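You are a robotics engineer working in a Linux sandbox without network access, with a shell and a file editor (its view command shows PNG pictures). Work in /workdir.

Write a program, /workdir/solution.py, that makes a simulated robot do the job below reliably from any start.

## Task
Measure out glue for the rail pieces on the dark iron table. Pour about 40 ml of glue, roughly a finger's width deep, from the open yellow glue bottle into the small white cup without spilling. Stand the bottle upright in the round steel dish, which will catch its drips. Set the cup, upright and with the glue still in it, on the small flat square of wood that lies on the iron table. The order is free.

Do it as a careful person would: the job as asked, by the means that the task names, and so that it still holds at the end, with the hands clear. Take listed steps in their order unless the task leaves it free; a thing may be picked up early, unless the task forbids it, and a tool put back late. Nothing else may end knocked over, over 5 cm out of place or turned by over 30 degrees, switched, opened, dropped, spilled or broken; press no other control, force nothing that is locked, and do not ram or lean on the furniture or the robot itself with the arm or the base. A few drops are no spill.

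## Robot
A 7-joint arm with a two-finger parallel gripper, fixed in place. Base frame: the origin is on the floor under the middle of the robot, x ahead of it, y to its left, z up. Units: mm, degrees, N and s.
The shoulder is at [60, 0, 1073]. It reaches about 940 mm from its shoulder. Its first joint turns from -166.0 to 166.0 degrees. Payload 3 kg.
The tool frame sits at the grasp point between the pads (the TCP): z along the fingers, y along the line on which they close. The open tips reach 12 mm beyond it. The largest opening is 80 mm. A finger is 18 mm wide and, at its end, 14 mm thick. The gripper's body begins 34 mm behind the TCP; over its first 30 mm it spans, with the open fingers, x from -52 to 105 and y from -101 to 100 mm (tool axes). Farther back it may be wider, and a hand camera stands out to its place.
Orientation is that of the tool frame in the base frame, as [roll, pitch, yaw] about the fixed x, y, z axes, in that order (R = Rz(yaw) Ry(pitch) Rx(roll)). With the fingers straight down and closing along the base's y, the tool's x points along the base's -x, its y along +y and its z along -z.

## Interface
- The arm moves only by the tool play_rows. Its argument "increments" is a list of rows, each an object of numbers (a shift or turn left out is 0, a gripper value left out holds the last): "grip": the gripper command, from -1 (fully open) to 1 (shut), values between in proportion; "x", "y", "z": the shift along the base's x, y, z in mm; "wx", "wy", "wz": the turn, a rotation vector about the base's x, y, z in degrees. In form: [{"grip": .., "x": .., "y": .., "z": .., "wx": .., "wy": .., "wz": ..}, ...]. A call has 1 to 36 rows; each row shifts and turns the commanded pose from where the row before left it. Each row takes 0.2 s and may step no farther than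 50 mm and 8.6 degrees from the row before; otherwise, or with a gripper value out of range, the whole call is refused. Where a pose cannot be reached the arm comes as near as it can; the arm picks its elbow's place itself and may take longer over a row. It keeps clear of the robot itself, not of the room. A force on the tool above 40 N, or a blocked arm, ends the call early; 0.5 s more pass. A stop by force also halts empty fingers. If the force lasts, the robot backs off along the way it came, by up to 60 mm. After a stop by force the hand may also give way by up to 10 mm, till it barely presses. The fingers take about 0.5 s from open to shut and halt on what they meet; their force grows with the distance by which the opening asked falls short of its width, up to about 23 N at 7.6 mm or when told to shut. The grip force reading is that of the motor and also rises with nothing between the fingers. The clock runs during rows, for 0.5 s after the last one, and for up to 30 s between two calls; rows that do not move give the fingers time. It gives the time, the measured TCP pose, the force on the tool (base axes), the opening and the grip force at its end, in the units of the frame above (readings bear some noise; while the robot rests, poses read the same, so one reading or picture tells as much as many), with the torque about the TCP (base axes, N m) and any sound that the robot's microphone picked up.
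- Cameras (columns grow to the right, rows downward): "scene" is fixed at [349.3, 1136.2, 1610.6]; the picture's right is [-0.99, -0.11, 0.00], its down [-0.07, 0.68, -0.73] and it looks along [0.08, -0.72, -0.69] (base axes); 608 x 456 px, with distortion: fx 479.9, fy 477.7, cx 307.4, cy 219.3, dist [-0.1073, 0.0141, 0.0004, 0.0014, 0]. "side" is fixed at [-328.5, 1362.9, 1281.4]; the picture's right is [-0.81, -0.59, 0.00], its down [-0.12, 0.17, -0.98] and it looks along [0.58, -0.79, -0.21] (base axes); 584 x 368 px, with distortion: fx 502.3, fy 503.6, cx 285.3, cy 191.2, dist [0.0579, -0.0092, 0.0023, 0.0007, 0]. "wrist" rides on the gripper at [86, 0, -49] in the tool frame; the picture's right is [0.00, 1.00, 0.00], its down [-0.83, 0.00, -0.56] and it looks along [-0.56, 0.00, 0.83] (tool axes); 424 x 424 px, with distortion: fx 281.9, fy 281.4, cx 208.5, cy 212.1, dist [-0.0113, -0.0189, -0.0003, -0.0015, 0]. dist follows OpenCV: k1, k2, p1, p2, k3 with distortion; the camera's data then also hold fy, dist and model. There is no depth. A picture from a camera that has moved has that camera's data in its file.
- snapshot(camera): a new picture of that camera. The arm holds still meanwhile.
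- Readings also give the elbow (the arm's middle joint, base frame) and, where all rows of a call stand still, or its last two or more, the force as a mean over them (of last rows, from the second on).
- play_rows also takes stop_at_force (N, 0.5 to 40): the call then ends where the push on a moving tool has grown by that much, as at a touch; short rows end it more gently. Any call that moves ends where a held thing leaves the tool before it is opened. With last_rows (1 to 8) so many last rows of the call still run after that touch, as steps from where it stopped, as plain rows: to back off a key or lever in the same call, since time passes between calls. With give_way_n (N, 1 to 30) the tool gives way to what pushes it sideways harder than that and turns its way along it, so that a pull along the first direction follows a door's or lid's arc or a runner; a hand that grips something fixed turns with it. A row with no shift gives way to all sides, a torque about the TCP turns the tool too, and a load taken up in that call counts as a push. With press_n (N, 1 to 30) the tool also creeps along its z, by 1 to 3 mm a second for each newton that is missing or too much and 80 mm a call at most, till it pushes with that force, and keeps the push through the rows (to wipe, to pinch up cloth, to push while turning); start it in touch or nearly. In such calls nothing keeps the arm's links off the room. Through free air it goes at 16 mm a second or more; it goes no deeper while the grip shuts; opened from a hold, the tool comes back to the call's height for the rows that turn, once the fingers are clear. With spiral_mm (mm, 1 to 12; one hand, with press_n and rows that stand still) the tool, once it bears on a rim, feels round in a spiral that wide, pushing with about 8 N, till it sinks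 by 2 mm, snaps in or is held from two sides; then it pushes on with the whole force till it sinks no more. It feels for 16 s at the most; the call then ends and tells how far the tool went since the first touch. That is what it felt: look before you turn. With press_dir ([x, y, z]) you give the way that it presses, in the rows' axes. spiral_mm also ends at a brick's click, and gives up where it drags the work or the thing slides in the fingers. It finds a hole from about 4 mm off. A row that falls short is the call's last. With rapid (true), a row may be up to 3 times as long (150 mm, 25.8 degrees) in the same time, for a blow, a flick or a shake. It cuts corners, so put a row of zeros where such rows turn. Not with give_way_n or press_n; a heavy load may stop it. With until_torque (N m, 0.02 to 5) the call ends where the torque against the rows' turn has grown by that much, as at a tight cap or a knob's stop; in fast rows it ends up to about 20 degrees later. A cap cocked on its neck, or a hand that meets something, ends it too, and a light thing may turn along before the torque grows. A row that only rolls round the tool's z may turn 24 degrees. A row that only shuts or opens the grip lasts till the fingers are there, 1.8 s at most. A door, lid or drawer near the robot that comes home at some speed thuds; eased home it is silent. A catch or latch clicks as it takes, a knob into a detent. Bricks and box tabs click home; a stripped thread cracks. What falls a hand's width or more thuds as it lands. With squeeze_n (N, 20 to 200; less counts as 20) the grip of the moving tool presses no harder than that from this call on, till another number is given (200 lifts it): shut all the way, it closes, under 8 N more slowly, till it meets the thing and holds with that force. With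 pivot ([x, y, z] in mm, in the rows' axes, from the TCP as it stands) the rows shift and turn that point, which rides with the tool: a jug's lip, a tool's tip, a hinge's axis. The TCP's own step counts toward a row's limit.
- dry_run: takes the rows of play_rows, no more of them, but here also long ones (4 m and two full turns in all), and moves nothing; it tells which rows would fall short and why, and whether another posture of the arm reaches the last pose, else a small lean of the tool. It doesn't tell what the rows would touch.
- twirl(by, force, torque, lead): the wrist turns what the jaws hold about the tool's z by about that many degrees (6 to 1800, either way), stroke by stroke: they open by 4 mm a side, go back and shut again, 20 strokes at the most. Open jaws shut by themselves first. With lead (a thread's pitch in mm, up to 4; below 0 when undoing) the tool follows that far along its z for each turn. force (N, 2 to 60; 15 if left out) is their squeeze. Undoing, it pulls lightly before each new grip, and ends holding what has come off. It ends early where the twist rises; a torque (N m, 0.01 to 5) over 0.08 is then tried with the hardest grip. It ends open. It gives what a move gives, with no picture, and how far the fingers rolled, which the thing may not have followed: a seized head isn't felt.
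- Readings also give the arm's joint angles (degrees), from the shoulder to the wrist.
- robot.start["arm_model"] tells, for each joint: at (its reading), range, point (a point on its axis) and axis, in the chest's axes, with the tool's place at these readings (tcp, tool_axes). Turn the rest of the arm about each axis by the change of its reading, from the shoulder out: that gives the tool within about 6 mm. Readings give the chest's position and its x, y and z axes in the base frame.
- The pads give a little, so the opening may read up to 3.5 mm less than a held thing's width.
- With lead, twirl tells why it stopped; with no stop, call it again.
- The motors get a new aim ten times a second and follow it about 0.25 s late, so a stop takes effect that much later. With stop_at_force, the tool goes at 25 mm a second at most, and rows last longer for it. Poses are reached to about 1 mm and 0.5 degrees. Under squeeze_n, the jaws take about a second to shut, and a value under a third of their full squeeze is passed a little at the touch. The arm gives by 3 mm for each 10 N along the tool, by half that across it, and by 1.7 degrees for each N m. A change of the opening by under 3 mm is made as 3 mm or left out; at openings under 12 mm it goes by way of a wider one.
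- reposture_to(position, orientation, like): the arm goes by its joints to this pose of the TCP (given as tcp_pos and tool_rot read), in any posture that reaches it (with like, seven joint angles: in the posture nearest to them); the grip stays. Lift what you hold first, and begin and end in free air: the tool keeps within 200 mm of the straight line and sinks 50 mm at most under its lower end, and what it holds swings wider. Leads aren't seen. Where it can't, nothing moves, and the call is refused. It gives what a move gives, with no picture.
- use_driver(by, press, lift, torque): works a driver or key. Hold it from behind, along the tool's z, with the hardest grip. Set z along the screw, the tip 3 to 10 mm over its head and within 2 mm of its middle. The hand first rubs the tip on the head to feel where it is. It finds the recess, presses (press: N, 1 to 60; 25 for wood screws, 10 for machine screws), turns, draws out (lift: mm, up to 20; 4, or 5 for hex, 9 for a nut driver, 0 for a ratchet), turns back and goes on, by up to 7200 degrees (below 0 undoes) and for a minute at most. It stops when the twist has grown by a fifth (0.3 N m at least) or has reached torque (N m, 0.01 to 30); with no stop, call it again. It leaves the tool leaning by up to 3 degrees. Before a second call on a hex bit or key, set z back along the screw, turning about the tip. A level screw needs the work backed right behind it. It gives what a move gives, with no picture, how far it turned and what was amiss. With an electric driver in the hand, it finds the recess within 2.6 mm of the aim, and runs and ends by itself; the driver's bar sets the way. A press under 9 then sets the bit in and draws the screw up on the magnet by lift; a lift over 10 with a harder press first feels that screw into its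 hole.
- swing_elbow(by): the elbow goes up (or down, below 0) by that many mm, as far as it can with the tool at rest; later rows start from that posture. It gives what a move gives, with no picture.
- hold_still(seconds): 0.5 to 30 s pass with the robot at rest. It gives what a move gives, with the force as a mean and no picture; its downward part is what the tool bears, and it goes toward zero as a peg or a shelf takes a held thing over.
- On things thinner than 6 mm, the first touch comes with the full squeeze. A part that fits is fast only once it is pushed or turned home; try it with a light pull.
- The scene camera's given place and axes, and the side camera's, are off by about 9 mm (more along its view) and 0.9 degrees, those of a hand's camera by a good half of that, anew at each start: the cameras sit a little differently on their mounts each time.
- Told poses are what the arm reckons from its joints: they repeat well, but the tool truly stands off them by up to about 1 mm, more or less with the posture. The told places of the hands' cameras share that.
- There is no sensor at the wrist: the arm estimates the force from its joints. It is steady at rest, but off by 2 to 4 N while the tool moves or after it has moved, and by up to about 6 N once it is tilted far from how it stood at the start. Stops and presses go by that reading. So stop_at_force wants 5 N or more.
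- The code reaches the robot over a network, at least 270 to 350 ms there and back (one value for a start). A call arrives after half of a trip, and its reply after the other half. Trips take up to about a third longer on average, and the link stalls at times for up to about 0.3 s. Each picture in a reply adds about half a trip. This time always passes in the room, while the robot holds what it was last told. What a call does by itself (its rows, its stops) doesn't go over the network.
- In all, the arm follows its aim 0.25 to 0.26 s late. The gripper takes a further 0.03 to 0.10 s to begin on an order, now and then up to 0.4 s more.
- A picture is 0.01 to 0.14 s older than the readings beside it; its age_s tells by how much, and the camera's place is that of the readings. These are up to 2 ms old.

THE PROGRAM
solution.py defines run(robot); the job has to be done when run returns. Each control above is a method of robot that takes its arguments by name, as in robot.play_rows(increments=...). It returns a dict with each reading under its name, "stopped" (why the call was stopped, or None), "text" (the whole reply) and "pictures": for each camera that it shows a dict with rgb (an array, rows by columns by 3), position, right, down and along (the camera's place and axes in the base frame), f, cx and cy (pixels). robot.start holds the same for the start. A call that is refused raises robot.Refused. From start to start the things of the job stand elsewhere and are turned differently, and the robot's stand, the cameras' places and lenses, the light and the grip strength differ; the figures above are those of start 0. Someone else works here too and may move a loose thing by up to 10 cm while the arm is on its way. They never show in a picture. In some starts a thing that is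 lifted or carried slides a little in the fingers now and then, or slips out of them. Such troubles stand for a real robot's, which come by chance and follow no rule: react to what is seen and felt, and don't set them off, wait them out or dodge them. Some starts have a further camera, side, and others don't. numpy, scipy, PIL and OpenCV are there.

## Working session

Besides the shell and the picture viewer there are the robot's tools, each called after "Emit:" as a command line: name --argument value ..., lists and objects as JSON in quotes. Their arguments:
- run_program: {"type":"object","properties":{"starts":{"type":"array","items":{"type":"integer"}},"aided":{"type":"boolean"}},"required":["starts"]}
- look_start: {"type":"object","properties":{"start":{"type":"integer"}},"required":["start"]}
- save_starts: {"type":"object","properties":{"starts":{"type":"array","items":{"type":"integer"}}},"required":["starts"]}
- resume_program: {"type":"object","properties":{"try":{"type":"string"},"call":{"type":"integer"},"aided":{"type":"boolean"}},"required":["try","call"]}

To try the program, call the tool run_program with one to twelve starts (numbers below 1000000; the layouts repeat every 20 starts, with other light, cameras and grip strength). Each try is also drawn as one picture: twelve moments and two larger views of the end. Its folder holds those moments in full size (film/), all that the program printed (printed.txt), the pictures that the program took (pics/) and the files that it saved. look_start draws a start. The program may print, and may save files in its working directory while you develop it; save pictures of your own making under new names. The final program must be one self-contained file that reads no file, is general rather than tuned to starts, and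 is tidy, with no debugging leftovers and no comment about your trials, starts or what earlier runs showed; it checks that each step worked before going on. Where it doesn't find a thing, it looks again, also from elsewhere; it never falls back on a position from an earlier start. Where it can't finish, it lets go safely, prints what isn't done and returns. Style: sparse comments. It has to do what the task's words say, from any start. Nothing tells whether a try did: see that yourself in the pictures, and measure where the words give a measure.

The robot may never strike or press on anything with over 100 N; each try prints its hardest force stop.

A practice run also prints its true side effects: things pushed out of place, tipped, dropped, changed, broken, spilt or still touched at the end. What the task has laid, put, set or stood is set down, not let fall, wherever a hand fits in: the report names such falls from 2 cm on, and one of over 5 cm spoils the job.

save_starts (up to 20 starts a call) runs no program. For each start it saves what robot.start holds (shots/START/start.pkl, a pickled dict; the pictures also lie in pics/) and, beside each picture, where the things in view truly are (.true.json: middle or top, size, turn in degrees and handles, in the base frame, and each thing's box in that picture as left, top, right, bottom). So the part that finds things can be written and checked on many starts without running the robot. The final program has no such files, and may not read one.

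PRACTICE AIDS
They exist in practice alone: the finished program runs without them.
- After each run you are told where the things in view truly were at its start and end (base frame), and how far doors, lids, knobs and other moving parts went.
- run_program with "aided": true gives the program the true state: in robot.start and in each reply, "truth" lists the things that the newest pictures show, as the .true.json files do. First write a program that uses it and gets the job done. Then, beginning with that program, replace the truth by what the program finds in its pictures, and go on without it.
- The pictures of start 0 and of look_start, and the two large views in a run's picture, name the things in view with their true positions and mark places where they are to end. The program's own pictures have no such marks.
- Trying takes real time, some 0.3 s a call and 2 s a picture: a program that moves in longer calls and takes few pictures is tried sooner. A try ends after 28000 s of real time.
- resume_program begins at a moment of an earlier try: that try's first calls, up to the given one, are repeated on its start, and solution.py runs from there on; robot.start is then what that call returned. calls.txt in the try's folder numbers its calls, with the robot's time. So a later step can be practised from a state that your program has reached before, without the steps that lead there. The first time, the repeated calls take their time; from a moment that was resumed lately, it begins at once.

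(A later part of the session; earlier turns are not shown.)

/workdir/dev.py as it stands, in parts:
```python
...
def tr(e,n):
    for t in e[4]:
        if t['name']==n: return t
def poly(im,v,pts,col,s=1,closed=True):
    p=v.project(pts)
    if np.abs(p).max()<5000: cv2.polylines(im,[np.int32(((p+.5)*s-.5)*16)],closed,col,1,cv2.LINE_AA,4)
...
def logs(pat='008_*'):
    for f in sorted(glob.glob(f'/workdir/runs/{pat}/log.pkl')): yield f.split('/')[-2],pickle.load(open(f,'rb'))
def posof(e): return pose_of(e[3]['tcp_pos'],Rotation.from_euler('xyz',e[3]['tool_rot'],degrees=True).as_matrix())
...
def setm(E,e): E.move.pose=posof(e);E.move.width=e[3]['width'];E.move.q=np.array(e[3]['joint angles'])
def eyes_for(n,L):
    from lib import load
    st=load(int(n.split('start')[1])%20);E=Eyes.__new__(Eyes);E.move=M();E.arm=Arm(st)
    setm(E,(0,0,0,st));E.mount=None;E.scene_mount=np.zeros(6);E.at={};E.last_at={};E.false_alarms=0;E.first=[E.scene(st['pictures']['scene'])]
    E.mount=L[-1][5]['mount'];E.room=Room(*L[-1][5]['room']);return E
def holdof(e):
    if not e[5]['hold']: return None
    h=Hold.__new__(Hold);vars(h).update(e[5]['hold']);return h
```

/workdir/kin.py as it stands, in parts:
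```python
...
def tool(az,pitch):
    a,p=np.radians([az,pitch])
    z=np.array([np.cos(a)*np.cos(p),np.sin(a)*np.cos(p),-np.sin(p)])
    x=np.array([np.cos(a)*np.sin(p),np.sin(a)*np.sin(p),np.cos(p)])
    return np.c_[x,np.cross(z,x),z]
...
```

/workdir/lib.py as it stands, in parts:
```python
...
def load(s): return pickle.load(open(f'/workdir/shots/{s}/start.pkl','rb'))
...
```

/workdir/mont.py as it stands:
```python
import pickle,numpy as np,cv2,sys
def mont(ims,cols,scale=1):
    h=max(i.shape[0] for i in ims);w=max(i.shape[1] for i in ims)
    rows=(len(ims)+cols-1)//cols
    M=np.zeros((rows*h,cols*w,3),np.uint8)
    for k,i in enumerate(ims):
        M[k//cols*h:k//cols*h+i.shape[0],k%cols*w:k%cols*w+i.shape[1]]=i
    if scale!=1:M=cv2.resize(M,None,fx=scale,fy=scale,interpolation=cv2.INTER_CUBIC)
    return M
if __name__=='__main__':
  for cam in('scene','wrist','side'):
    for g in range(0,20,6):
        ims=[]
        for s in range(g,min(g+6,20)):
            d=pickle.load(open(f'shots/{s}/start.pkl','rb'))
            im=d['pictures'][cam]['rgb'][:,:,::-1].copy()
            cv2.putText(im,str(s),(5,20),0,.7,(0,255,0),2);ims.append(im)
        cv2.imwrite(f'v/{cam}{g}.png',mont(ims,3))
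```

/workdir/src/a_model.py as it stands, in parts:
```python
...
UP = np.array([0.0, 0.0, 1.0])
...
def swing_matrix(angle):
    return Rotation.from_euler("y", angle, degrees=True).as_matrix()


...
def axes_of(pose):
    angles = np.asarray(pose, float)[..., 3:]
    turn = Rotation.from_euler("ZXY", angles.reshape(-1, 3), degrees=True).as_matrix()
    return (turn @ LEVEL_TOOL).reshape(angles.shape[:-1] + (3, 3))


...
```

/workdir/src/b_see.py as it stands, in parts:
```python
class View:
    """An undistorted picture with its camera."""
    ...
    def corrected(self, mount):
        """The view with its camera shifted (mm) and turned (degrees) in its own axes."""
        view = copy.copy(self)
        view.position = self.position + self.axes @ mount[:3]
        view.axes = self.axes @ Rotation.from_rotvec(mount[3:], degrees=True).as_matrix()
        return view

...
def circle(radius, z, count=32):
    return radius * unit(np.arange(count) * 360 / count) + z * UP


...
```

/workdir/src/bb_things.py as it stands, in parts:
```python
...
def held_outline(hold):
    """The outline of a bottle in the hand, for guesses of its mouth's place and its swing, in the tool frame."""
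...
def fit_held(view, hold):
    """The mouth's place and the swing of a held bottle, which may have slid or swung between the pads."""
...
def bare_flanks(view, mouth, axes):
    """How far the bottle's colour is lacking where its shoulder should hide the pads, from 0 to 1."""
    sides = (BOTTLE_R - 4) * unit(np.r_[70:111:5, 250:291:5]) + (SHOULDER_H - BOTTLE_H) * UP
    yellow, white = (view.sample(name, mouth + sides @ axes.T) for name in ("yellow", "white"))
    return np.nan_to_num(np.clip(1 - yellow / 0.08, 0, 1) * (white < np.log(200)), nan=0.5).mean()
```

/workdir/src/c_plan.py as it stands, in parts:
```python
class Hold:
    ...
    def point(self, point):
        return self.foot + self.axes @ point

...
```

Emit:
run_program --starts '[709,710,711,712,713,714,715,716,717,718,719]' --aided true

```text
start 709: the program ran to its end; ended at 208 s after 156 calls; force stops 0; side effects: none; picture: runs/032_start709/film.png
truly, at the start (base frame, mm): glue bottle middle [812.0, 348.0, 944.0], turned 29.0 degrees; glue cup middle [580.0, 418.0, 886.0], turned -49.0 degrees; steel parts dish middle [426.0, 633.0, 881.0], turned 67.0 degrees; rail offcut middle [391.0, 466.0, 870.0], turned -115.0 degrees; red nozzle cover middle [670.0, 173.0, 907.0], turned 90.0 degrees; nozzle cap middle [670.0, 173.0, 886.0], turned 90.0 degrees; fence middle [699.0, 256.0, 891.0], slid to -0.0 (shut -920.0, open 570.0)
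truly, at the end (base frame, mm): glue bottle middle [430.0, 636.0, 958.0], turned 33.0 degrees; glue cup middle [395.0, 464.0, 906.0], turned -52.0 degrees; steel parts dish middle [426.0, 633.0, 881.0], turned 67.0 degrees; rail offcut middle [391.0, 466.0, 870.0], turned -115.0 degrees; oil jar lid middle [685.0, 565.0, 865.0], turned 90.0 degrees; wax sponge middle [600.0, 730.0, 876.0]; fence middle [699.0, 256.0, 891.0], slid to -0.0 (shut -920.0, open 570.0)
truly, parts that move: fence slides from -920 (shut) to 570 (open) mm: -0 at the start, -0 to -0 on the way, -0 at the end; upper right bar clamp tail stop slides from -337 (shut) to 180 (open) mm: 0 at the start, 0 to 0 on the way, 0 at the end; upper right bar clamp pull pin slides from 0 (shut) to 7 (open) mm: -0 at the start, -0 to -0 on the way, -0 at the end; middle bar clamp pull pin slides from 0 (shut) to 7 (open) mm: -0 at the start, -0 to -0 on the way, -0 at the end; middle bar clamp tail stop slides from -337 (shut) to 180 (open) mm: 0 at the start, 0 to 0 on the way, 0 at the end
Done, with about 45 ml in the cup.

start 710: the program ran to its end; ended at 194 s after 152 calls; force stops 0; side effects: none; picture: runs/032_start710/film.png
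truly, at the start (base frame, mm): glue bottle middle [694.0, -248.0, 944.0], turned -100.0 degrees; glue cup middle [659.0, -69.0, 886.0], turned 154.0 degrees; steel parts dish middle [721.0, 109.0, 881.0], turned 29.0 degrees; rail offcut middle [554.0, 49.0, 870.0], turned -30.0 degrees
truly, at the end (base frame, mm): glue bottle middle [719.0, 110.0, 958.0], turned -99.0 degrees; glue cup middle [555.0, 52.0, 906.0], turned 158.0 degrees; steel parts dish middle [721.0, 109.0, 881.0], turned 29.0 degrees; rail offcut middle [554.0, 49.0, 870.0], turned -30.0 degrees; fence lock lever middle [285.0, 6.0, 777.0], turned to -0.0 degrees (shut 0.0, open 75.0); wax sponge middle [905.0, 56.0, 876.0]; oil jar lid middle [849.0, -120.0, 865.0], turned 45.0 degrees
truly, parts that move: upper right bar clamp tail stop slides from -337 (shut) to 180 (open) mm: 0 at the start, 0 to 0 on the way, 0 at the end; fence slides from -920 (shut) to 570 (open) mm: 0 at the start, 0 to 0 on the way, 0 at the end; upper right bar clamp pull pin slides from 0 (shut) to 7 (open) mm: -0 at the start, -0 to -0 on the way, -0 at the end; middle bar clamp pull pin slides from 0 (shut) to 7 (open) mm: -0 at the start, -0 to -0 on the way, -0 at the end; fence lock lever turns from 0 (shut) to 75 (open) degrees: -0 at the start, -0 to -0 on the way, -0 at the end; middle bar clamp tail stop slides from -337 (shut) to 180 (open) mm: 0 at the start, 0 to 0 on the way, 0 at the end
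Done, with about 43 ml in the cup.

start 711: the program ran to its end; ended at 199 s after 148 calls; force stops 0; side effects: none; picture: runs/032_start711/film.png
truly, at the start (base frame, mm): glue bottle middle [757.0, -337.0, 944.0], turned -145.0 degrees; glue cup middle [710.0, -231.0, 886.0], turned 72.0 degrees; steel parts dish middle [686.0, 45.0, 881.0], turned 126.0 degrees; rail offcut middle [513.0, -77.0, 870.0], turned -38.0 degrees
truly, at the end (base frame, mm): glue bottle middle [687.0, 41.0, 958.0], turned -176.0 degrees; glue cup middle [512.0, -79.0, 906.0], turned 59.0 degrees; steel parts dish middle [686.0, 45.0, 881.0], turned 126.0 degrees; rail offcut middle [513.0, -77.0, 870.0], turned -38.0 degrees; fence lock lever middle [285.0, 6.0, 777.0], turned to -0.0 degrees (shut 0.0, open 75.0); fence middle [640.0, -348.0, 891.0], slid to -0.0 (shut -920.0, open 570.0); oil jar lid middle [849.0, -120.0, 865.0], turned 45.0 degrees; red nozzle cover middle [561.0, -387.0, 907.0], turned 45.0 degrees; nozzle cap middle [561.0, -387.0, 886.0], turned 45.0 degrees; wax sponge middle [905.0, 57.0, 876.0]
truly, parts that move: upper right bar clamp tail stop slides from -337 (shut) to 180 (open) mm: 0 at the start, 0 to 0 on the way, 0 at the end; fence slides from -920 (shut) to 570 (open) mm: 0 at the start, 0 to 0 on the way, -0 at the end; upper right bar clamp pull pin slides from 0 (shut) to 7 (open) mm: -0 at the start, -0 to -0 on the way, -0 at the end; middle bar clamp pull pin slides from 0 (shut) to 7 (open) mm: -0 at the start, -0 to -0 on the way, -0 at the end; middle bar clamp tail stop slides from -337 (shut) to 180 (open) mm: 0 at the start, 0 to 0 on the way, 0 at the end; fence lock lever turns from 0 (shut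) to 75 (open) degrees: -0 at the start, -0 to -0 on the way, -0 at the end
Done, with about 45 ml in the cup.

start 712: the program ran to its end; ended at 274 s after 207 calls; force stops 0; side effects: none; picture: runs/032_start712/film.png
truly, at the start (base frame, mm): glue bottle middle [572.0, 414.0, 944.0], turned 16.0 degrees; glue cup middle [687.0, 419.0, 886.0], turned -107.0 degrees; steel parts dish middle [434.0, 580.0, 881.0], turned 117.0 degrees; rail offcut middle [447.0, 385.0, 870.0], turned -5.0 degrees
truly, at the end (base frame, mm): glue bottle middle [432.0, 581.0, 958.0], turned -12.0 degrees; glue cup middle [449.0, 383.0, 906.0], turned -108.0 degrees; steel parts dish middle [434.0, 580.0, 881.0], turned 117.0 degrees; rail offcut middle [447.0, 385.0, 870.0], turned -5.0 degrees; fence lock lever middle [197.0, 256.0, 777.0], turned to -0.0 degrees (shut 0.0, open 75.0); fence middle [699.0, 256.0, 891.0], slid to 0.0 (shut -920.0, open 570.0); red nozzle cover middle [670.0, 173.0, 907.0], turned 90.0 degrees; nozzle cap middle [670.0, 173.0, 886.0], turned 90.0 degrees; oil jar lid middle [685.0, 565.0, 865.0], turned 90.0 degrees; wax sponge middle [600.0, 730.0, 876.0]
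truly, parts that move: upper right bar clamp tail stop slides from -337 (shut) to 180 (open) mm: 0 at the start, 0 to 0 on the way, 0 at the end; fence slides from -920 (shut) to 570 (open) mm: 0 at the start, 0 to 0 on the way, 0 at the end; upper right bar clamp pull pin slides from 0 (shut) to 7 (open) mm: -0 at the start, -0 to -0 on the way, -0 at the end; middle bar clamp pull pin slides from 0 (shut) to 7 (open) mm: -0 at the start, -0 to -0 on the way, -0 at the end; middle bar clamp tail stop slides from -337 (shut) to 180 (open) mm: 0 at the start, 0 to 0 on the way, 0 at the end; fence lock lever turns from 0 (shut) to 75 (open) degrees: -0 at the start, -0 to -0 on the way, -0 at the end
Trying again: there is no clear way to the cup.
Done, with about 44 ml in the cup.

start 713: the program ran to its end; ended at 192 s after 142 calls; force stops 0; side effects: none; picture: runs/032_start713/film.png
truly, at the start (base frame, mm): glue bottle middle [769.0, 306.0, 944.0], turned -156.0 degrees; glue cup middle [590.0, 429.0, 886.0], turned 94.0 degrees; steel parts dish middle [470.0, 604.0, 881.0], turned -146.0 degrees; rail offcut middle [446.0, 338.0, 870.0], turned 52.0 degrees; red nozzle cover middle [720.0, 123.0, 907.0], turned 90.0 degrees; nozzle cap middle [720.0, 123.0, 886.0], turned 90.0 degrees
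truly, at the end (base frame, mm): glue bottle middle [466.0, 606.0, 958.0], turned -129.0 degrees; glue cup middle [446.0, 339.0, 906.0], turned 58.0 degrees; steel parts dish middle [470.0, 604.0, 881.0], turned -146.0 degrees; rail offcut middle [446.0, 338.0, 870.0], turned 52.0 degrees; fence lock lever middle [247.0, 206.0, 777.0], turned to -0.0 degrees (shut 0.0, open 75.0); oil jar lid middle [735.0, 515.0, 865.0], turned 90.0 degrees; wax sponge middle [650.0, 680.0, 876.0]
truly, parts that move: upper right bar clamp tail stop slides from -337 (shut) to 180 (open) mm: 0 at the start, 0 to 0 on the way, 0 at the end; fence slides from -920 (shut) to 570 (open) mm: 0 at the start, 0 to 0 on the way, 0 at the end; upper right bar clamp pull pin slides from 0 (shut) to 7 (open) mm: -0 at the start, -0 to -0 on the way, -0 at the end; fence lock lever turns from 0 (shut) to 75 (open) degrees: -0 at the start, -0 to -0 on the way, -0 at the end; middle bar clamp tail stop slides from -337 (shut) to 180 (open) mm: 0 at the start, 0 to 0 on the way, 0 at the end
Done, with about 46 ml in the cup.

start 714: the program ran to its end; ended at 197 s after 148 calls; force stops 0; side effects: none; picture: runs/032_start714/film.png
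truly, at the start (base frame, mm): glue bottle middle [764.0, 154.0, 944.0], turned 124.0 degrees; glue cup middle [677.0, 434.0, 886.0], turned 21.0 degrees; steel parts dish middle [500.0, 570.0, 881.0], turned 90.0 degrees; rail offcut middle [501.0, 369.0, 870.0], turned 15.0 degrees; red nozzle cover middle [670.0, 173.0, 907.0], turned 90.0 degrees; nozzle cap middle [670.0, 173.0, 886.0], turned 90.0 degrees; fence middle [699.0, 256.0, 891.0], slid to 0.0 (shut -920.0, open 570.0)
truly, at the end (base frame, mm): glue bottle middle [497.0, 574.0, 958.0], turned -148.0 degrees; glue cup middle [503.0, 368.0, 906.0], turned 180.0 degrees; steel parts dish middle [500.0, 570.0, 881.0], turned 90.0 degrees; rail offcut middle [501.0, 369.0, 870.0], turned 15.0 degrees; fence middle [699.0, 256.0, 891.0], slid to 0.0 (shut -920.0, open 570.0); oil jar lid middle [685.0, 565.0, 865.0], turned 90.0 degrees; upper right bar clamp pull pin middle [873.0, 464.0, 934.0], slid to -0.0 (shut 0.0, open 7.0); upper right bar clamp tail stop middle [882.0, 464.0, 986.0], slid to 0.0 (shut -337.0, open 180.0); jar of finishing oil middle [780.0, 575.0, 903.0], turned 90.0 degrees; middle bar clamp pull pin middle [873.0, 52.0, 964.0], slid to -0.0 (shut 0.0, open 7.0); fence lock lever middle [197.0, 256.0, 777.0], turned to -0.0 degrees (shut 0.0, open 75.0); middle bar clamp tail stop middle [882.0, 52.0, 912.0], slid to 0.0 (shut -337.0, open 180.0); oil brush middle [745.0, 650.0, 868.0], turned 178.0 degrees
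truly, parts that move: fence slides from -920 (shut) to 570 (open) mm: 0 at the start, 0 to 0 on the way, 0 at the end; upper right bar clamp tail stop slides from -337 (shut) to 180 (open) mm: 0 at the start, 0 to 0 on the way, 0 at the end; upper right bar clamp pull pin slides from 0 (shut) to 7 (open) mm: -0 at the start, -0 to -0 on the way, -0 at the end; middle bar clamp pull pin slides from 0 (shut) to 7 (open) mm: -0 at the start, -0 to -0 on the way, -0 at the end; middle bar clamp tail stop slides from -337 (shut) to 180 (open) mm: 0 at the start, 0 to 0 on the way, 0 at the end; right bar clamp pull pin slides from 0 (shut) to 7 (open) mm: -0 at the start, -0 to -0 on the way, -0 at the end; fence lock lever turns from 0 (shut) to 75 (open) degrees: -0 at the start, -0 to -0 on the way, -0 at the end
Done, with about 40 ml in the cup.

start 715: the program ran to its end; ended at 325 s after 241 calls; force stops 0; side effects: none; picture: runs/032_start715/film.png
truly, at the start (base frame, mm): glue bottle middle [706.0, -255.0, 944.0], turned -151.0 degrees; glue cup middle [642.0, -125.0, 886.0], turned 144.0 degrees; steel parts dish middle [695.0, 119.0, 881.0], turned 37.0 degrees; rail offcut middle [485.0, -16.0, 870.0], turned -37.0 degrees; red nozzle cover middle [560.0, -387.0, 907.0], turned 45.0 degrees; nozzle cap middle [560.0, -387.0, 886.0], turned 45.0 degrees
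truly, at the end (base frame, mm): glue bottle middle [693.0, 120.0, 958.0], turned 150.0 degrees; glue cup middle [486.0, -16.0, 906.0], turned 149.0 degrees; steel parts dish middle [695.0, 119.0, 881.0], turned 37.0 degrees; rail offcut middle [483.0, -20.0, 870.0], turned -32.0 degrees; fence lock lever middle [285.0, 6.0, 777.0], turned to -0.0 degrees (shut 0.0, open 75.0)
truly, parts that move: upper right bar clamp tail stop slides from -337 (shut) to 180 (open) mm: 0 at the start, 0 to 0 on the way, 0 at the end; fence slides from -920 (shut) to 570 (open) mm: 0 at the start, 0 to 0 on the way, 0 at the end; upper right bar clamp pull pin slides from 0 (shut) to 7 (open) mm: -0 at the start, -0 to -0 on the way, -0 at the end; middle bar clamp pull pin slides from 0 (shut) to 7 (open) mm: -0 at the start, -0 to -0 on the way, -0 at the end; fence lock lever turns from 0 (shut) to 75 (open) degrees: -0 at the start, -0 to -0 on the way, -0 at the end; middle bar clamp tail stop slides from -337 (shut) to 180 (open) mm: 0 at the start, 0 to 0 on the way, 0 at the end
Trying again: the bottle has slid in the fingers.
Done, with about 41 ml in the cup.

start 716: the program ran to its end; ended at 8 s after 3 calls; force stops 0; side effects: none; picture: runs/032_start716/film.png
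truly, at the start (base frame, mm): glue bottle middle [322.0, 783.0, 944.0], turned -111.0 degrees; glue cup middle [212.0, 651.0, 886.0], turned -83.0 degrees; steel parts dish middle [-11.0, 697.0, 881.0], turned 131.0 degrees; rail offcut middle [89.0, 540.0, 870.0], turned 37.0 degrees; red nozzle cover middle [387.0, 561.0, 907.0], turned 135.0 degrees
truly, at the end (base frame, mm): glue bottle middle [322.0, 783.0, 944.0], turned -111.0 degrees; glue cup middle [212.0, 651.0, 886.0], turned -83.0 degrees; steel parts dish middle [-11.0, 697.0, 881.0], turned 131.0 degrees; rail offcut middle [89.0, 540.0, 870.0], turned 37.0 degrees
Giving up: a move fell short.
Not done: the cup is not on the wood; the cup holds 0 ml of glue; the bottle is not in the dish.

start 717: the program ran to its end; ended at 203 s after 151 calls; force stops 0; side effects: none; picture: runs/032_start717/film.png
truly, at the start (base frame, mm): glue bottle middle [748.0, -303.0, 944.0], turned 73.0 degrees; glue cup middle [709.0, -145.0, 886.0], turned 0.0 degrees; steel parts dish middle [685.0, 119.0, 881.0], turned 100.0 degrees; rail offcut middle [564.0, -71.0, 870.0], turned 59.0 degrees; red nozzle cover middle [560.0, -387.0, 907.0], turned 45.0 degrees; fence middle [640.0, -348.0, 891.0], slid to 0.0 (shut -920.0, open 570.0); nozzle cap middle [560.0, -387.0, 886.0], turned 45.0 degrees
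truly, at the end (base frame, mm): glue bottle middle [685.0, 120.0, 958.0], turned 147.0 degrees; glue cup middle [564.0, -71.0, 906.0], turned -24.0 degrees; steel parts dish middle [685.0, 119.0, 881.0], turned 100.0 degrees; rail offcut middle [564.0, -71.0, 870.0], turned 59.0 degrees; fence middle [640.0, -348.0, 891.0], slid to 0.0 (shut -920.0, open 570.0); oil jar lid middle [849.0, -120.0, 865.0], turned 45.0 degrees; jar of finishing oil middle [923.0, -181.0, 903.0], turned 45.0 degrees; upper right bar clamp pull pin middle [910.0, -325.0, 934.0], slid to -0.0 (shut 0.0, open 7.0); upper right bar clamp tail stop middle [917.0, -331.0, 986.0], slid to 0.0 (shut -337.0, open 180.0); fence lock lever middle [285.0, 6.0, 777.0], turned to -0.0 degrees (shut 0.0, open 75.0); oil brush middle [951.0, -103.0, 868.0], turned 133.0 degrees; wax sponge middle [905.0, 56.0, 876.0]
truly, parts that move: fence slides from -920 (shut) to 570 (open) mm: 0 at the start, 0 to 0 on the way, 0 at the end; upper right bar clamp tail stop slides from -337 (shut) to 180 (open) mm: 0 at the start, 0 to 0 on the way, 0 at the end; upper right bar clamp pull pin slides from 0 (shut) to 7 (open) mm: -0 at the start, -0 to -0 on the way, -0 at the end; middle bar clamp pull pin slides from 0 (shut) to 7 (open) mm: -0 at the start, -0 to -0 on the way, -0 at the end; fence lock lever turns from 0 (shut) to 75 (open) degrees: -0 at the start, -0 to -0 on the way, -0 at the end; middle bar clamp tail stop slides from -337 (shut) to 180 (open) mm: 0 at the start, 0 to 0 on the way, 0 at the end
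Done, with about 45 ml in the cup.

start 718: the program ran to its end; ended at 229 s after 167 calls; force stops 0; side effects: none; picture: runs/032_start718/film.png
truly, at the start (base frame, mm): glue bottle middle [770.0, -312.0, 944.0], turned 21.0 degrees; glue cup middle [730.0, -201.0, 886.0], turned 129.0 degrees; steel parts dish middle [692.0, 45.0, 881.0], turned 110.0 degrees; rail offcut middle [543.0, -74.0, 870.0], turned 165.0 degrees; red nozzle cover middle [561.0, -387.0, 907.0], turned 45.0 degrees; nozzle cap middle [561.0, -387.0, 886.0], turned 45.0 degrees; fence middle [640.0, -348.0, 891.0], slid to 0.0 (shut -920.0, open 570.0); fence lock lever middle [285.0, 6.0, 777.0], turned to -0.0 degrees (shut 0.0, open 75.0)
truly, at the end (base frame, mm): glue bottle middle [694.0, 53.0, 958.0], turned 110.0 degrees; glue cup middle [546.0, -71.0, 906.0], turned 156.0 degrees; steel parts dish middle [692.0, 45.0, 881.0], turned 110.0 degrees; rail offcut middle [543.0, -74.0, 870.0], turned 165.0 degrees; fence middle [640.0, -348.0, 891.0], slid to 0.0 (shut -920.0, open 570.0); red nozzle cover middle [561.0, -387.0, 907.0], turned 45.0 degrees; oil jar lid middle [849.0, -120.0, 865.0], turned 45.0 degrees; fence lock lever middle [285.0, 6.0, 777.0], turned to -0.0 degrees (shut 0.0, open 75.0); jar of finishing oil middle [923.0, -180.0, 903.0], turned 45.0 degrees; upper right bar clamp pull pin middle [910.0, -325.0, 934.0], slid to -0.0 (shut 0.0, open 7.0); upper right bar clamp tail stop middle [917.0, -331.0, 986.0], slid to 0.0 (shut -337.0, open 180.0); oil brush middle [951.0, -103.0, 868.0], turned 133.0 degrees; wax sponge middle [905.0, 57.0, 876.0]
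truly, parts that move: fence slides from -920 (shut) to 570 (open) mm: 0 at the start, 0 to 0 on the way, 0 at the end; fence lock lever turns from 0 (shut) to 75 (open) degrees: -0 at the start, -0 to -0 on the way, -0 at the end; upper right bar clamp tail stop slides from -337 (shut) to 180 (open) mm: 0 at the start, 0 to 0 on the way, 0 at the end; upper right bar clamp pull pin slides from 0 (shut) to 7 (open) mm: -0 at the start, -0 to -0 on the way, -0 at the end; middle bar clamp pull pin slides from 0 (shut) to 7 (open) mm: -0 at the start, -0 to -0 on the way, -0 at the end; middle bar clamp tail stop slides from -337 (shut) to 180 (open) mm: 0 at the start, 0 to 0 on the way, 0 at the end; right bar clamp pull pin slides from 0 (shut) to 7 (open) mm: -0 at the start, -0 to -0 on the way, -0 at the end
Trying again: a move was stopped: stopped in row 6: the held thing left the tool; the commanded pose
Done, with about 41 ml in the cup.

start 719: the program ran to its end; ended at 194 s after 148 calls; force stops 0; side effects: none; picture: runs/032_start719/film.png
truly, at the start (base frame, mm): glue bottle middle [799.0, -356.0, 944.0], turned -39.0 degrees; glue cup middle [685.0, -200.0, 886.0], turned 73.0 degrees; steel parts dish middle [696.0, 68.0, 881.0], turned -149.0 degrees; rail offcut middle [489.0, -30.0, 870.0], turned -60.0 degrees
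truly, at the end (base frame, mm): glue bottle middle [694.0, 64.0, 958.0], turned 8.0 degrees; glue cup middle [490.0, -28.0, 906.0], turned -115.0 degrees; steel parts dish middle [696.0, 68.0, 881.0], turned -149.0 degrees; rail offcut middle [489.0, -30.0, 870.0], turned -60.0 degrees; fence middle [640.0, -348.0, 891.0], slid to 0.0 (shut -920.0, open 570.0); fence lock lever middle [285.0, 6.0, 777.0], turned to -0.0 degrees (shut 0.0, open 75.0); oil jar lid middle [849.0, -120.0, 865.0], turned 45.0 degrees
truly, parts that move: upper right bar clamp tail stop slides from -337 (shut) to 180 (open) mm: 0 at the start, 0 to 0 on the way, 0 at the end; upper right bar clamp pull pin slides from 0 (shut) to 7 (open) mm: -0 at the start, -0 to -0 on the way, -0 at the end; fence slides from -920 (shut) to 570 (open) mm: 0 at the start, 0 to 0 on the way, 0 at the end; middle bar clamp pull pin slides from 0 (shut) to 7 (open) mm: -0 at the start, -0 to -0 on the way, -0 at the end; fence lock lever turns from 0 (shut) to 75 (open) degrees: -0 at the start, -0 to -0 on the way, -0 at the end; middle bar clamp tail stop slides from -337 (shut) to 180 (open) mm: 0 at the start, 0 to 0 on the way, 0 at the end
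Done, with about 43 ml in the cup.
```

```bash
cd /workdir && cat runs/032_start716/out.txt runs/032_start716/calls.txt; python - <<'E'
from dev import *
n,L=next(logs('032_start716'))
for e in L: print(e[0],{k:e[3][k] for k in ('tcp_pos','tool_rot','joint angles')})
from lib import load
st=load(16);print({k:st[k] for k in ('tcp_pos','tool_rot','joint angles')})
for k in range(20): st=load(k);print(k,st['tcp_pos'],st['tool_rot'],st['joint angles'])
E
grep -v "^   [0-9.]* [0-9.]* [-0-9.]* *$" runs/032_start715/out.txt | cut -c1-130 | sed -n 8,70p
```

```text
Giving up: a move fell short.
8.2 leave [ -45.  365. 1291.  -83.    0.   92.] 80.1 0.0
Not done: the cup is not on the wood; the cup holds 0 ml of glue; the bottle is not in the dish.
1 3.6 s play_rows
2 3.9 s snapshot
3 8.2 s play_rows
survey {'tcp_pos': [188.5, 378.8, 1290.9], 'tool_rot': [-180.0, 2.0, -93.4], 'joint angles': [70.5, -27.7, 0.4, 114.5, 0.7, 91.2, -15.8]}
{'tcp_pos': [237.7, 330.6, 1180.1], 'tool_rot': [180.0, 0.0, 180.0], 'joint angles': [16.6, -42.1, 33.6, 133.8, 21.9, 83.6, 40.3]}
0 [121.5, 360.3, 1232.6] [179.9, 0.1, -179.9] [72.2, -34.7, 5.9, 127.9, 3.3, 86.6, 76.7]
1 [237.0, -313.1, 1143.6] [180.0, 0.0, -180.0] [-57.4, -36.2, -2.5, 142.1, -1.6, 74.1, -59.0]
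2 [233.6, 375.0, 1222.9] [-179.9, 0.0, -180.0] [60.8, -26.3, 3.4, 122.9, 1.5, 83.4, 63.7]
3 [381.7, -149.2, 1184.5] [-180.0, 0.1, 180.0] [-21.4, -37.4, -2.6, 137.0, -1.6, 80.3, -23.2]
4 [372.2, -204.5, 1199.8] [179.9, -0.1, 180.0] [-24.8, -33.9, -6.4, 132.0, -3.6, 81.8, -29.6]
5 [256.6, 411.6, 1154.8] [-180.0, 0.0, -179.9] [70.3, -18.8, -5.2, 126.2, -1.8, 72.5, 65.8]
6 [81.6, 450.4, 1154.0] [180.0, 0.0, -180.0] [65.0, -20.9, 19.5, 127.0, 7.2, 72.9, 81.2]
7 [227.6, 337.3, 1216.7] [180.0, 0.0, 180.0] [70.7, -33.0, -5.4, 129.0, -2.9, 83.9, 66.6]
8 [360.0, 189.5, 1230.6] [180.0, 0.0, 180.0] [25.0, -36.6, 5.2, 129.5, 3.1, 87.0, 29.0]
9 [307.4, 312.7, 1151.4] [-180.0, 0.0, -180.0] [54.3, -29.0, -2.3, 135.6, -1.1, 73.3, 52.6]
10 [340.2, -214.1, 1242.3] [-180.0, 0.0, -180.0] [-26.5, -36.9, -7.6, 127.8, -4.6, 88.8, -32.5]
11 [261.3, -316.5, 1192.8] [180.0, 0.0, 180.0] [-27.6, -36.8, -22.6, 132.6, -13.4, 82.3, -44.2]
12 [215.4, 330.0, 1202.8] [-179.9, -0.1, 179.9] [85.2, -36.7, -15.2, 132.5, -9.0, 83.4, 74.1]
13 [318.5, 262.6, 1158.6] [-180.0, 0.0, 180.0] [48.0, -34.7, -2.1, 138.9, -1.2, 75.8, 46.6]
14 [407.0, 315.1, 1159.8] [180.0, 0.0, -179.9] [40.6, -16.5, 1.5, 123.4, 0.5, 73.1, 41.8]
15 [404.8, 31.6, 1227.3] [-180.0, -0.1, -179.9] [0.9, -38.0, 3.0, 131.1, 1.9, 87.0, 3.1]
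16 [237.7, 330.6, 1180.1] [180.0, 0.0, 180.0] [16.6, -42.1, 33.6, 133.8, 21.9, 83.6, 40.3]
17 [292.4, -289.2, 1212.5] [180.0, 0.1, -179.9] [-31.0, -35.4, -15.0, 130.3, -8.6, 84.2, -42.5]
18 [303.4, -252.9, 1165.1] [179.9, 0.1, 179.9] [-26.0, -39.7, -15.6, 140.0, -9.9, 78.9, -36.1]
19 [378.5, -48.2, 1218.6] [-180.0, 0.0, -180.0] [-3.2, -42.7, -3.7, 135.3, -2.5, 87.4, -5.8]
   rev {} b[ 1. -0.  0.] d[1. 0. 0.] w[0. 2. 0.]
   stop 59.4 stopped in row 18: the force on the tool changed by as much  [470.1, 17.9, 923.9] 4.4 [0.0, -0.9, 1.0]
   rev {} b[ 1. -0.  0.] d[1. 0. 0.] w[0. 2. 0.]
   rev {'c': 2} b[ 1. -0.  0.] c[1. 1. 0.] d[1. 0. 0.] w[0. 2. 0.]
64.4 pour [ 470.   26.  995. -152.    9.   85.] 39.4 0.1
64.4 take bottle [ 470.   26.  995. -152.    9.   85.] 39.4 0.1
   rev {'b': 2} b[ 1. -2.  0.] c[1. 1. 0.] d[1. 0. 0.] w[0. 2. 0.]
   hold [-107.7    0.4   30.9] 14.7
   rev {} c[1. 1. 0.] d[1. 0. 0.] w[0. 2. 0.]
   hold [-131.9    0.5   37.2] 14.7
Trying again: the bottle has slid in the fingers.
106.4 pour [ 496.   80. 1110.  -96.    0.   15.] 60.2 38.1
109.0 put_aside [ 496.   80. 1110.  -96.    0.   15.] 60.2 38.1
109.0 hover dish [ 496.   80. 1110.  -96.    0.   15.] 60.2 38.1
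113.9 set_down dish [ 696.  123. 1062.  -96.    0.   15.] 60.2 37.7
   MOVED glue cup [486.0, -13.0, 906.0] [483.0, -43.0, 906.0] 0 114.9
   MOVED rail offcut [485.0, -16.0, 870.0] [483.0, -20.0, 870.0] 0 114.9
   rev {'c': 29} c[0. 1. 0.] d[1. 0. 0.] w[2. 6. 0.]
114.9 hover [ 696.  123. 1062.  -96.    0.   15.] 60.2 37.4
126.0 set_down [ 706. -254. 1048.  -47.    0.   15.] 60.2 37.7
   stop 132.3 stopped in row 15: the force on the tool changed by as much  [706.0, -253.9, 1007.8] 60.2 [-1.9, -0.3, -5.1]
   stop 133.8 stopped in row 3: the force on the tool changed by as much a [705.8, -253.9, 1007.8] 60.2 [-1.6, 1.2, -3.3]
   stop 135.6 stopped in row 5: the force on the tool changed by as much a [705.7, -253.7, 1007.7] 60.2 [0.2, -0.5, -0.9]
140.1 put cup [ 687. -234. 1100.  -47.    0.   15.] 80.1 0.1
140.1 take cup [ 687. -234. 1100.  -47.    0.   15.] 80.1 0.1
   rev {'b': 42} b[ 1. -2.  0.] c[-0.  1.  0.] d[1. 0. 0.] w[2. 6. 0.]
   rev {} b[ 1. -2.  0.] c[0. 1. 0.] d[1. 0. 0.] w[2. 6. 0.]
   156.8 61.2 1.0 NO
   rev {} b[ 1. -2.  0.] c[0. 1. 0.] d[1. 0. 0.] w[2. 6. 0.]
   rev {} b[ 1. -2.  0.] c[0. 1. 0.] d[1. 0. 0.] w[2. 6. 0.]
   172.3 61.3 1.0 NO
   rev {} b[ 1. -2.  0.] c[0. 1. 0.] d[1. 0. 0.] w[2. 6. 0.]
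   rev {} b[ 1. -2.  0.] c[0. 1. 0.] d[1. 0. 0.] w[2. 6. 0.]
188.4 hover wood [513. -24. 936. -56.  -9.  87.] 2.9 39.0
192.0 set_down wood [516.   4. 976. -56.  -9.  87.] 2.9 38.7
   rev {} b[ 1. -2.  0.] d[1. 0. 0.] w[2. 6. 0.]
   rev {} b[ 1. -2.  0.] d[1. 0. 0.] w[2. 6. 0.]
   stop 201.5 stopped in row 19: the force on the tool changed by as much  [516.7, 4.4, 924.1] 2.9 [-1.7, 1.5, 0.6]
   rev {} b[ 1. -2.  0.] d[1. 0. 0.] w[2. 6. 0.]
   rev {'c': 2} b[ 1. -2.  0.] c[-0.  0.  0.] d[1. 0. 0.] w[2. 6. 0.]
206.4 pour [520.  11. 994. -56.  -9.  87.] 40.0 0.0
206.4 take bottle [520.  11. 994. -56.  -9.  87.] 40.0 0.0
   rev {'b': 2} b[ 1. -1.  0.] c[-0.  0.  0.] d[1. 0. 0.] w[2. 6. 0.]
   hold [-96.1  -0.6  28.6] 14.2
   hold [-101.3   -0.9   30. ] 14.3
   rev {} c[-0.  0.  0.] d[1. 0. 0.] w[2. 6. 0.]
241.6 trickle [ 476.   49. 1001.  -84.    0.   64.] 61.4 37.9
   hold [-102.7   -0.5   30.7] 15.1
   hold [-101.    -0.4   37.2] 18.5
295.2 put bottle [ 474.   78. 1079.  -84.    0.   19.] 61.4 38.8
295.2 hover dish [ 474.   78. 1079.  -84.    0.   19.] 61.4 38.8
300.2 set_down dish [ 693.  123. 1032.  -84.   -0.   19.] 60.7 36.7
   rev {} c[1. 0. 0.] d[1. 0. 0.] w[2. 6. 0.]
   rev {} c[1. 0. 0.] d[1. 0. 0.] w[2. 6. 0.]
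   stop 310.1 stopped in row 18: the force on the tool changed by as much  [693.2, 122.8, 982.6] 60.9 [0.3, -0.8, -1.5]
   rev {} c[1. 0. 0.] d[1. 0. 0.] w[2. 6. 0.]
   rev {'b': 3} b[ 0. -2.  0.] c[1. 0. 0.] d[1. 0. 0.] w[2. 6. 0.]
315.3 inspect bottle [ 690.  150. 1077.  -84.   -0.   19.] 79.7 0.0
   rev {'b': 3} b[ 1. -5.  0.] c[1. 0. 0.] d[1. 0. 0.] w[2. 6. 0.]
318.5 inspect cup [ 681.  237. 1138.  -84.   -0.   34.] 79.7 0.0
   rev {'c': 1} b[ 1. -5.  0.] c[1. 1. 0.] d[1. 0. 0.] w[2. 6. 0.]
Done, with about 41 ml in the cup.
```

View /workdir/runs/032_start716/film.png

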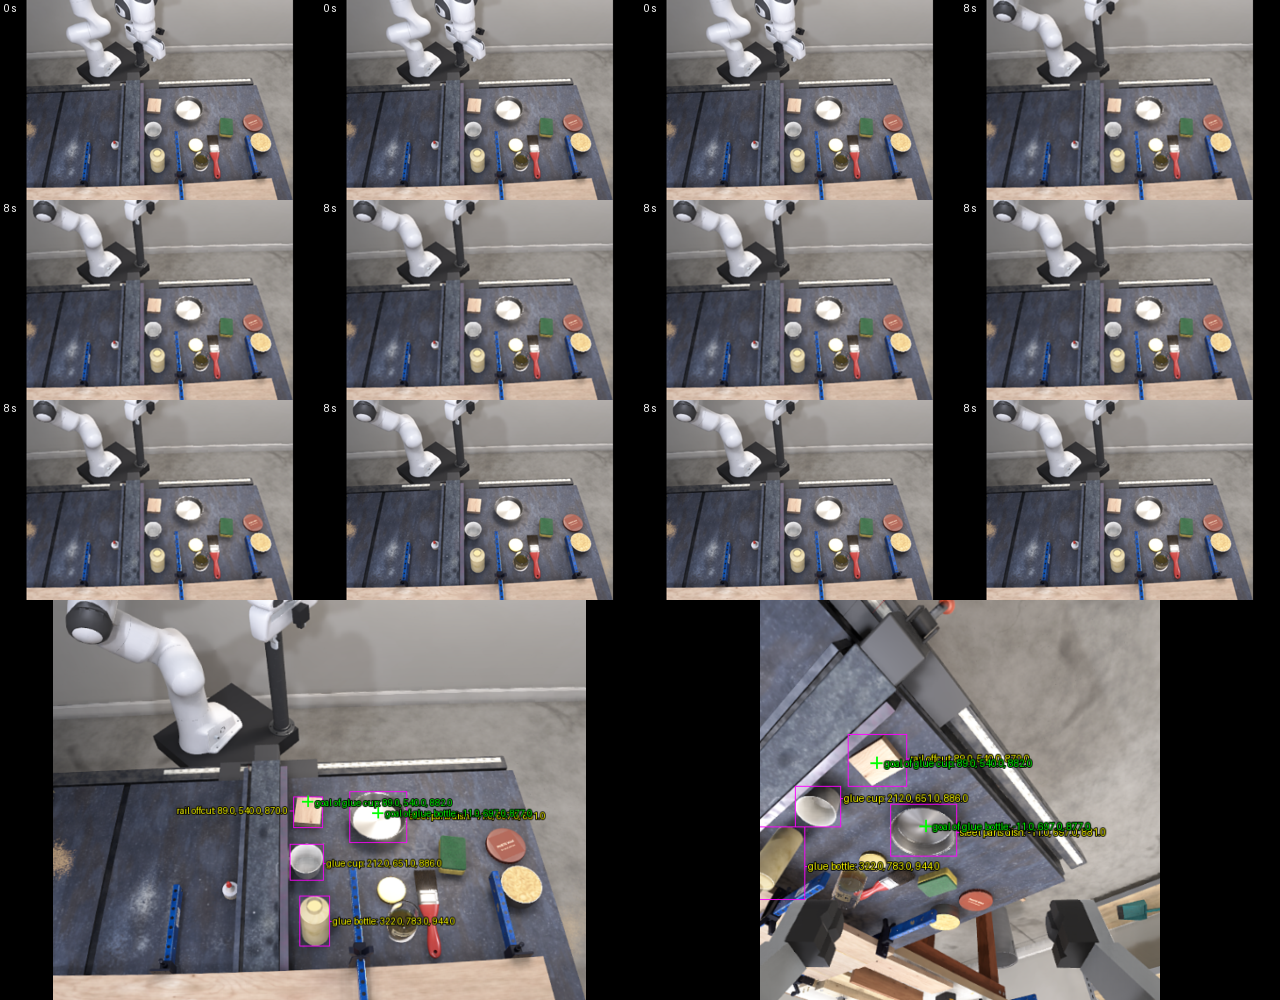

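```bash
cd /workdir && grep -l "fell short" runs/*/printed.txt runs/*/out.txt 2>/dev/null | tr '\n' ' '; python - <<'E'
from dev import *
n,L=next(logs('032_start715'))
for i,e in enumerate(L):
    if 28<i<75 and e[1]=='wrist' or 28<i<75 and tr(e,B) and e[5]['held']=='bottle':
        t=tr(e,B);c=tr(e,C);p=posof(e);h=holdof(e)
        print(i,e[1][0],e[0][-22:],e[3]['time_s'],p.round(),e[3]['width'],'B',t and (t['centre'],t['tilt'],(((np.array(t['centre'])-p[:3])@axes_of(p)).round() if h else '')),'C',c and (c['centre'],c['tilt']))
E
```

```text
runs/011_start112/printed.txt runs/032_start716/printed.txt runs/011_start112/out.txt runs/032_start716/out.txt 29 w pour/take/close_in 84.7 [ 705. -254.  960.  -51.    0.   14.] 60.7 B ([707.0, -255.0, 944.0], 0, '') C ([486.0, -13.0, 906.0], 0)
30 w pour/take/check_hold 87.1 [ 705. -254.  973.  -51.    0.   14.] 60.7 B ([706.0, -254.0, 944.0], 1, array([-28.,  -0.,   7.])) C ([486.0, -13.0, 906.0], 0)
31 w pour/carry/check_hold 96.5 [ 496.   81. 1085.  -96.    0.   15.] 60.5 B ([497.0, 84.0, 1025.0], 1, array([-59.,  -0.,  13.])) C ([486.0, -13.0, 906.0], 0)
32 w pour/settled 96.5 [ 496.   81. 1085.  -96.    0.   15.] 60.5 B ([497.0, 84.0, 1025.0], 1, array([-59.,  -0.,  13.])) C ([486.0, -13.0, 906.0], 0)
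33 s pour/settled 96.5 [ 496.   81. 1085.  -96.    0.   15.] 60.5 B ([497.0, 84.0, 1025.0], 1, array([-59.,  -0.,  13.])) C ([486.0, -13.0, 906.0], 0)
34 w pour/gauge/gauge 102.0 [ 493.   46. 1006.  -96.    0.   65.] 60.2 B ([494.0, 59.0, 945.0], 3, array([-38.,  -0.,  50.])) C ([486.0, -13.0, 906.0], 0)
35 w aside/set_down/settled 114.9 [ 696.  123. 1062.  -96.    0.   15.] 60.2 B ([694.0, 108.0, 1002.0], 19, array([-54.,   1.,  30.])) C ([483.0, -43.0, 906.0], 0)
36 s aside/set_down/settled 114.9 [ 696.  123. 1062.  -96.    0.   15.] 60.2 B ([694.0, 108.0, 1002.0], 19, array([-54.,   1.,  30.])) C ([483.0, -43.0, 906.0], 0)
37 w put/take/settled 143.9 [516. -15. 990. -56.  -8.  86.] 40.0 B ([732.0, -288.0, 944.0], 0, '') C ([483.0, -43.0, 906.0], 0)
39 w put/take/settled 146.3 [516. -15. 991. -56.  -8.  86.] 40.0 B ([732.0, -288.0, 944.0], 0, '') C ([483.0, -43.0, 906.0], 0)
41 w put/take/close_in 149.0 [515. -17. 976. -56.  -8.  86.] 40.0 B ([732.0, -288.0, 944.0], 0, '') C ([483.0, -43.0, 906.0], 0)
42 w put/take/close_in 150.9 [515. -19. 963. -56.  -8.  86.] 40.0 B ([732.0, -288.0, 944.0], 0, '') C ([483.0, -43.0, 906.0], 0)
43 w put/take/close_in 152.9 [514. -20. 949. -56.  -8.  86.] 40.0 B ([732.0, -288.0, 944.0], 0, '') C ([483.0, -43.0, 906.0], 0)
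44 w put/take/close_in 154.8 [514. -21. 935. -56.  -8.  86.] 40.0 B ([732.0, -288.0, 944.0], 0, '') C ([483.0, -43.0, 906.0], 0)
45 w put/take/close_in 156.8 [513. -23. 921. -56.  -8.  86.] 40.0 B ([732.0, -288.0, 944.0], 0, '') C ([483.0, -43.0, 906.0], 0)
46 w put/take/settled 159.3 [516. -15. 991. -56.  -8.  86.] 40.0 B ([732.0, -288.0, 944.0], 0, '') C ([483.0, -43.0, 906.0], 0)
48 w put/take/settled 161.7 [516. -16. 991. -56.  -8.  86.] 40.0 B ([732.0, -288.0, 944.0], 0, '') C ([483.0, -43.0, 906.0], 0)
50 w put/take/close_in 164.4 [516. -17. 978. -56.  -8.  86.] 40.0 B ([732.0, -288.0, 944.0], 0, '') C ([483.0, -43.0, 906.0], 0)
51 w put/take/close_in 166.4 [515. -19. 964. -56.  -8.  86.] 40.0 B ([732.0, -288.0, 944.0], 0, '') C ([483.0, -43.0, 906.0], 0)
52 w put/take/close_in 168.4 [515. -20. 950. -56.  -8.  86.] 40.0 B ([732.0, -288.0, 944.0], 0, '') C ([483.0, -43.0, 906.0], 0)
53 w put/take/close_in 170.3 [514. -22. 935. -56.  -8.  86.] 40.0 B ([732.0, -288.0, 944.0], 0, '') C ([483.0, -43.0, 906.0], 0)
54 w put/take/close_in 172.3 [514. -23. 921. -56.  -8.  86.] 40.0 B ([732.0, -288.0, 944.0], 0, '') C ([483.0, -43.0, 906.0], 0)
55 w put/take/settled 174.9 [516. -16. 992. -56.  -8.  86.] 40.0 B ([732.0, -288.0, 944.0], 0, '') C ([483.0, -43.0, 906.0], 0)
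57 w put/take/settled 177.3 [516. -16. 992. -56.  -8.  86.] 40.0 B ([732.0, -288.0, 944.0], 0, '') C ([483.0, -43.0, 906.0], 0)
59 w put/set_down/settled 193.0 [516.   4. 974. -56.  -9.  87.] 2.9 B ([732.0, -288.0, 944.0], 0, array([361., -20.,  49.])) C ([486.0, -16.0, 957.0], 2)
61 w put/set_down/settled 195.7 [516.   4. 956. -56.  -9.  87.] 2.9 B ([732.0, -288.0, 944.0], 0, array([362., -17.,  31.])) C ([485.0, -16.0, 938.0], 2)
63 w put/set_down 201.5 [517.   4. 924. -56.  -9.  87.] 2.9 B ([732.0, -288.0, 944.0], 0, array([363., -11.,  -0.])) C ([487.0, -16.0, 907.0], 2)
65 w put/settled 206.4 [520.  11. 994. -56.  -9.  87.] 40.0 B ([732.0, -288.0, 944.0], 0, '') C ([486.0, -16.0, 906.0], 0)
67 w pour/take/settled 212.1 [ 666. -243. 1010.  -35.   -0.   14.] 79.9 B ([732.0, -288.0, 944.0], 0, '') C ([486.0, -16.0, 906.0], 0)
69 w pour/take/close_in 214.7 [ 678. -251. 1000.  -35.   -0.   14.] 79.9 B ([732.0, -288.0, 944.0], 0, '') C ([486.0, -16.0, 906.0], 0)
70 w pour/take/close_in 216.7 [ 691. -260.  990.  -35.   -0.   14.] 79.9 B ([732.0, -288.0, 944.0], 0, '') C ([486.0, -16.0, 906.0], 0)
71 w pour/take/close_in 218.6 [ 704. -269.  979.  -35.   -0.   14.] 79.9 B ([732.0, -288.0, 944.0], 0, '') C ([486.0, -16.0, 906.0], 0)
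72 w pour/take/close_in 220.8 [ 717. -278.  971.  -35.   -0.   14.] 79.9 B ([732.0, -288.0, 944.0], 0, '') C ([486.0, -16.0, 906.0], 0)
73 w pour/take/close_in 222.8 [ 729. -287.  960.  -35.   -0.   14.] 79.9 B ([732.0, -288.0, 944.0], 0, '') C ([486.0, -16.0, 906.0], 0)
74 w pour/take/close_in 225.0 [ 729. -287.  960.  -35.   -0.   14.] 61.4 B ([732.0, -288.0, 944.0], 0, '') C ([486.0, -16.0, 906.0], 0)
```

```bash
cd /workdir && cat > t_h20.py <<'E'
from dev import *
n,L=next(logs(sys.argv[1]));E=eyes_for(n,L);ims=[]
for i in map(int,sys.argv[2:]):
    e=L[i];setm(E,e);h=holdof(L[i]);v=View(e[2]).corrected(E.mount);tool=axes_of(E.move.pose)
    v.position,v.axes=(v.position-E.move.pose[:3])@tool,tool.T@v.axes
    g,s=fit_held(v,h);ax=swing_matrix(g[3])@h.axes;b=bare_flanks(v,g[:3],ax)
    ev=held_outline(h)(v,g[None],1.3)[0]
    print(i,g,round(s,2),round(b,2),h.point(168*UP),'rim',np.nanmean(ev[:36]).round(2),np.isfinite(ev[:36]).sum(),'neck',np.nanmean(ev[36:40]).round(2),'body',np.nanmean(ev[40:]).round(2),np.isfinite(ev[40:]).sum())
    raw=v.rgb[:,:,::-1].copy();im=raw.copy()
    for r,z in ((16,168),(32,135),(16,148)): poly(im,v,g[:3]+circle(r,z-168)@ax.T,(0,0,255))
    ims.append(np.vstack([raw,im]))
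print(E.mount)
cv2.imwrite('h5.png',np.hstack(ims))
E
python t_h20.py 032_start715 30 31 34
```

```text
30 [ 54.8  -0.1 -11.6   0.9] 0.86 0.0 [ 66.4  -0.2 -12.9] rim 0.84 36 neck 0.74 body 0.91 24
31 [ 30.3   1.4 -11.3   5.9] 0.46 0.07 [ 54.8  -0.1 -11.6] rim 0.44 36 neck 0.31 body 0.52 21
34 [ 31.5  -0.3 -11.6  14.2] 0.31 0.35 [ 54.8  -0.1 -11.6] rim 0.26 36 neck nan body 0.35 33
[-0.7  2.3 -8.  -0.5  0.3  0.3]/workdir/t_h20.py:8: RuntimeWarning: Mean of empty slice
  print(i,g,round(s,2),round(b,2),h.point(168*UP),'rim',np.nanmean(ev[:36]).round(2),np.isfinite(ev[:36]).sum(),'neck',np.nanmean(ev[36:40]).round(2),'body',np.nanmean(ev[40:]).round(2),np.isfinite(ev[40:]).sum())
```

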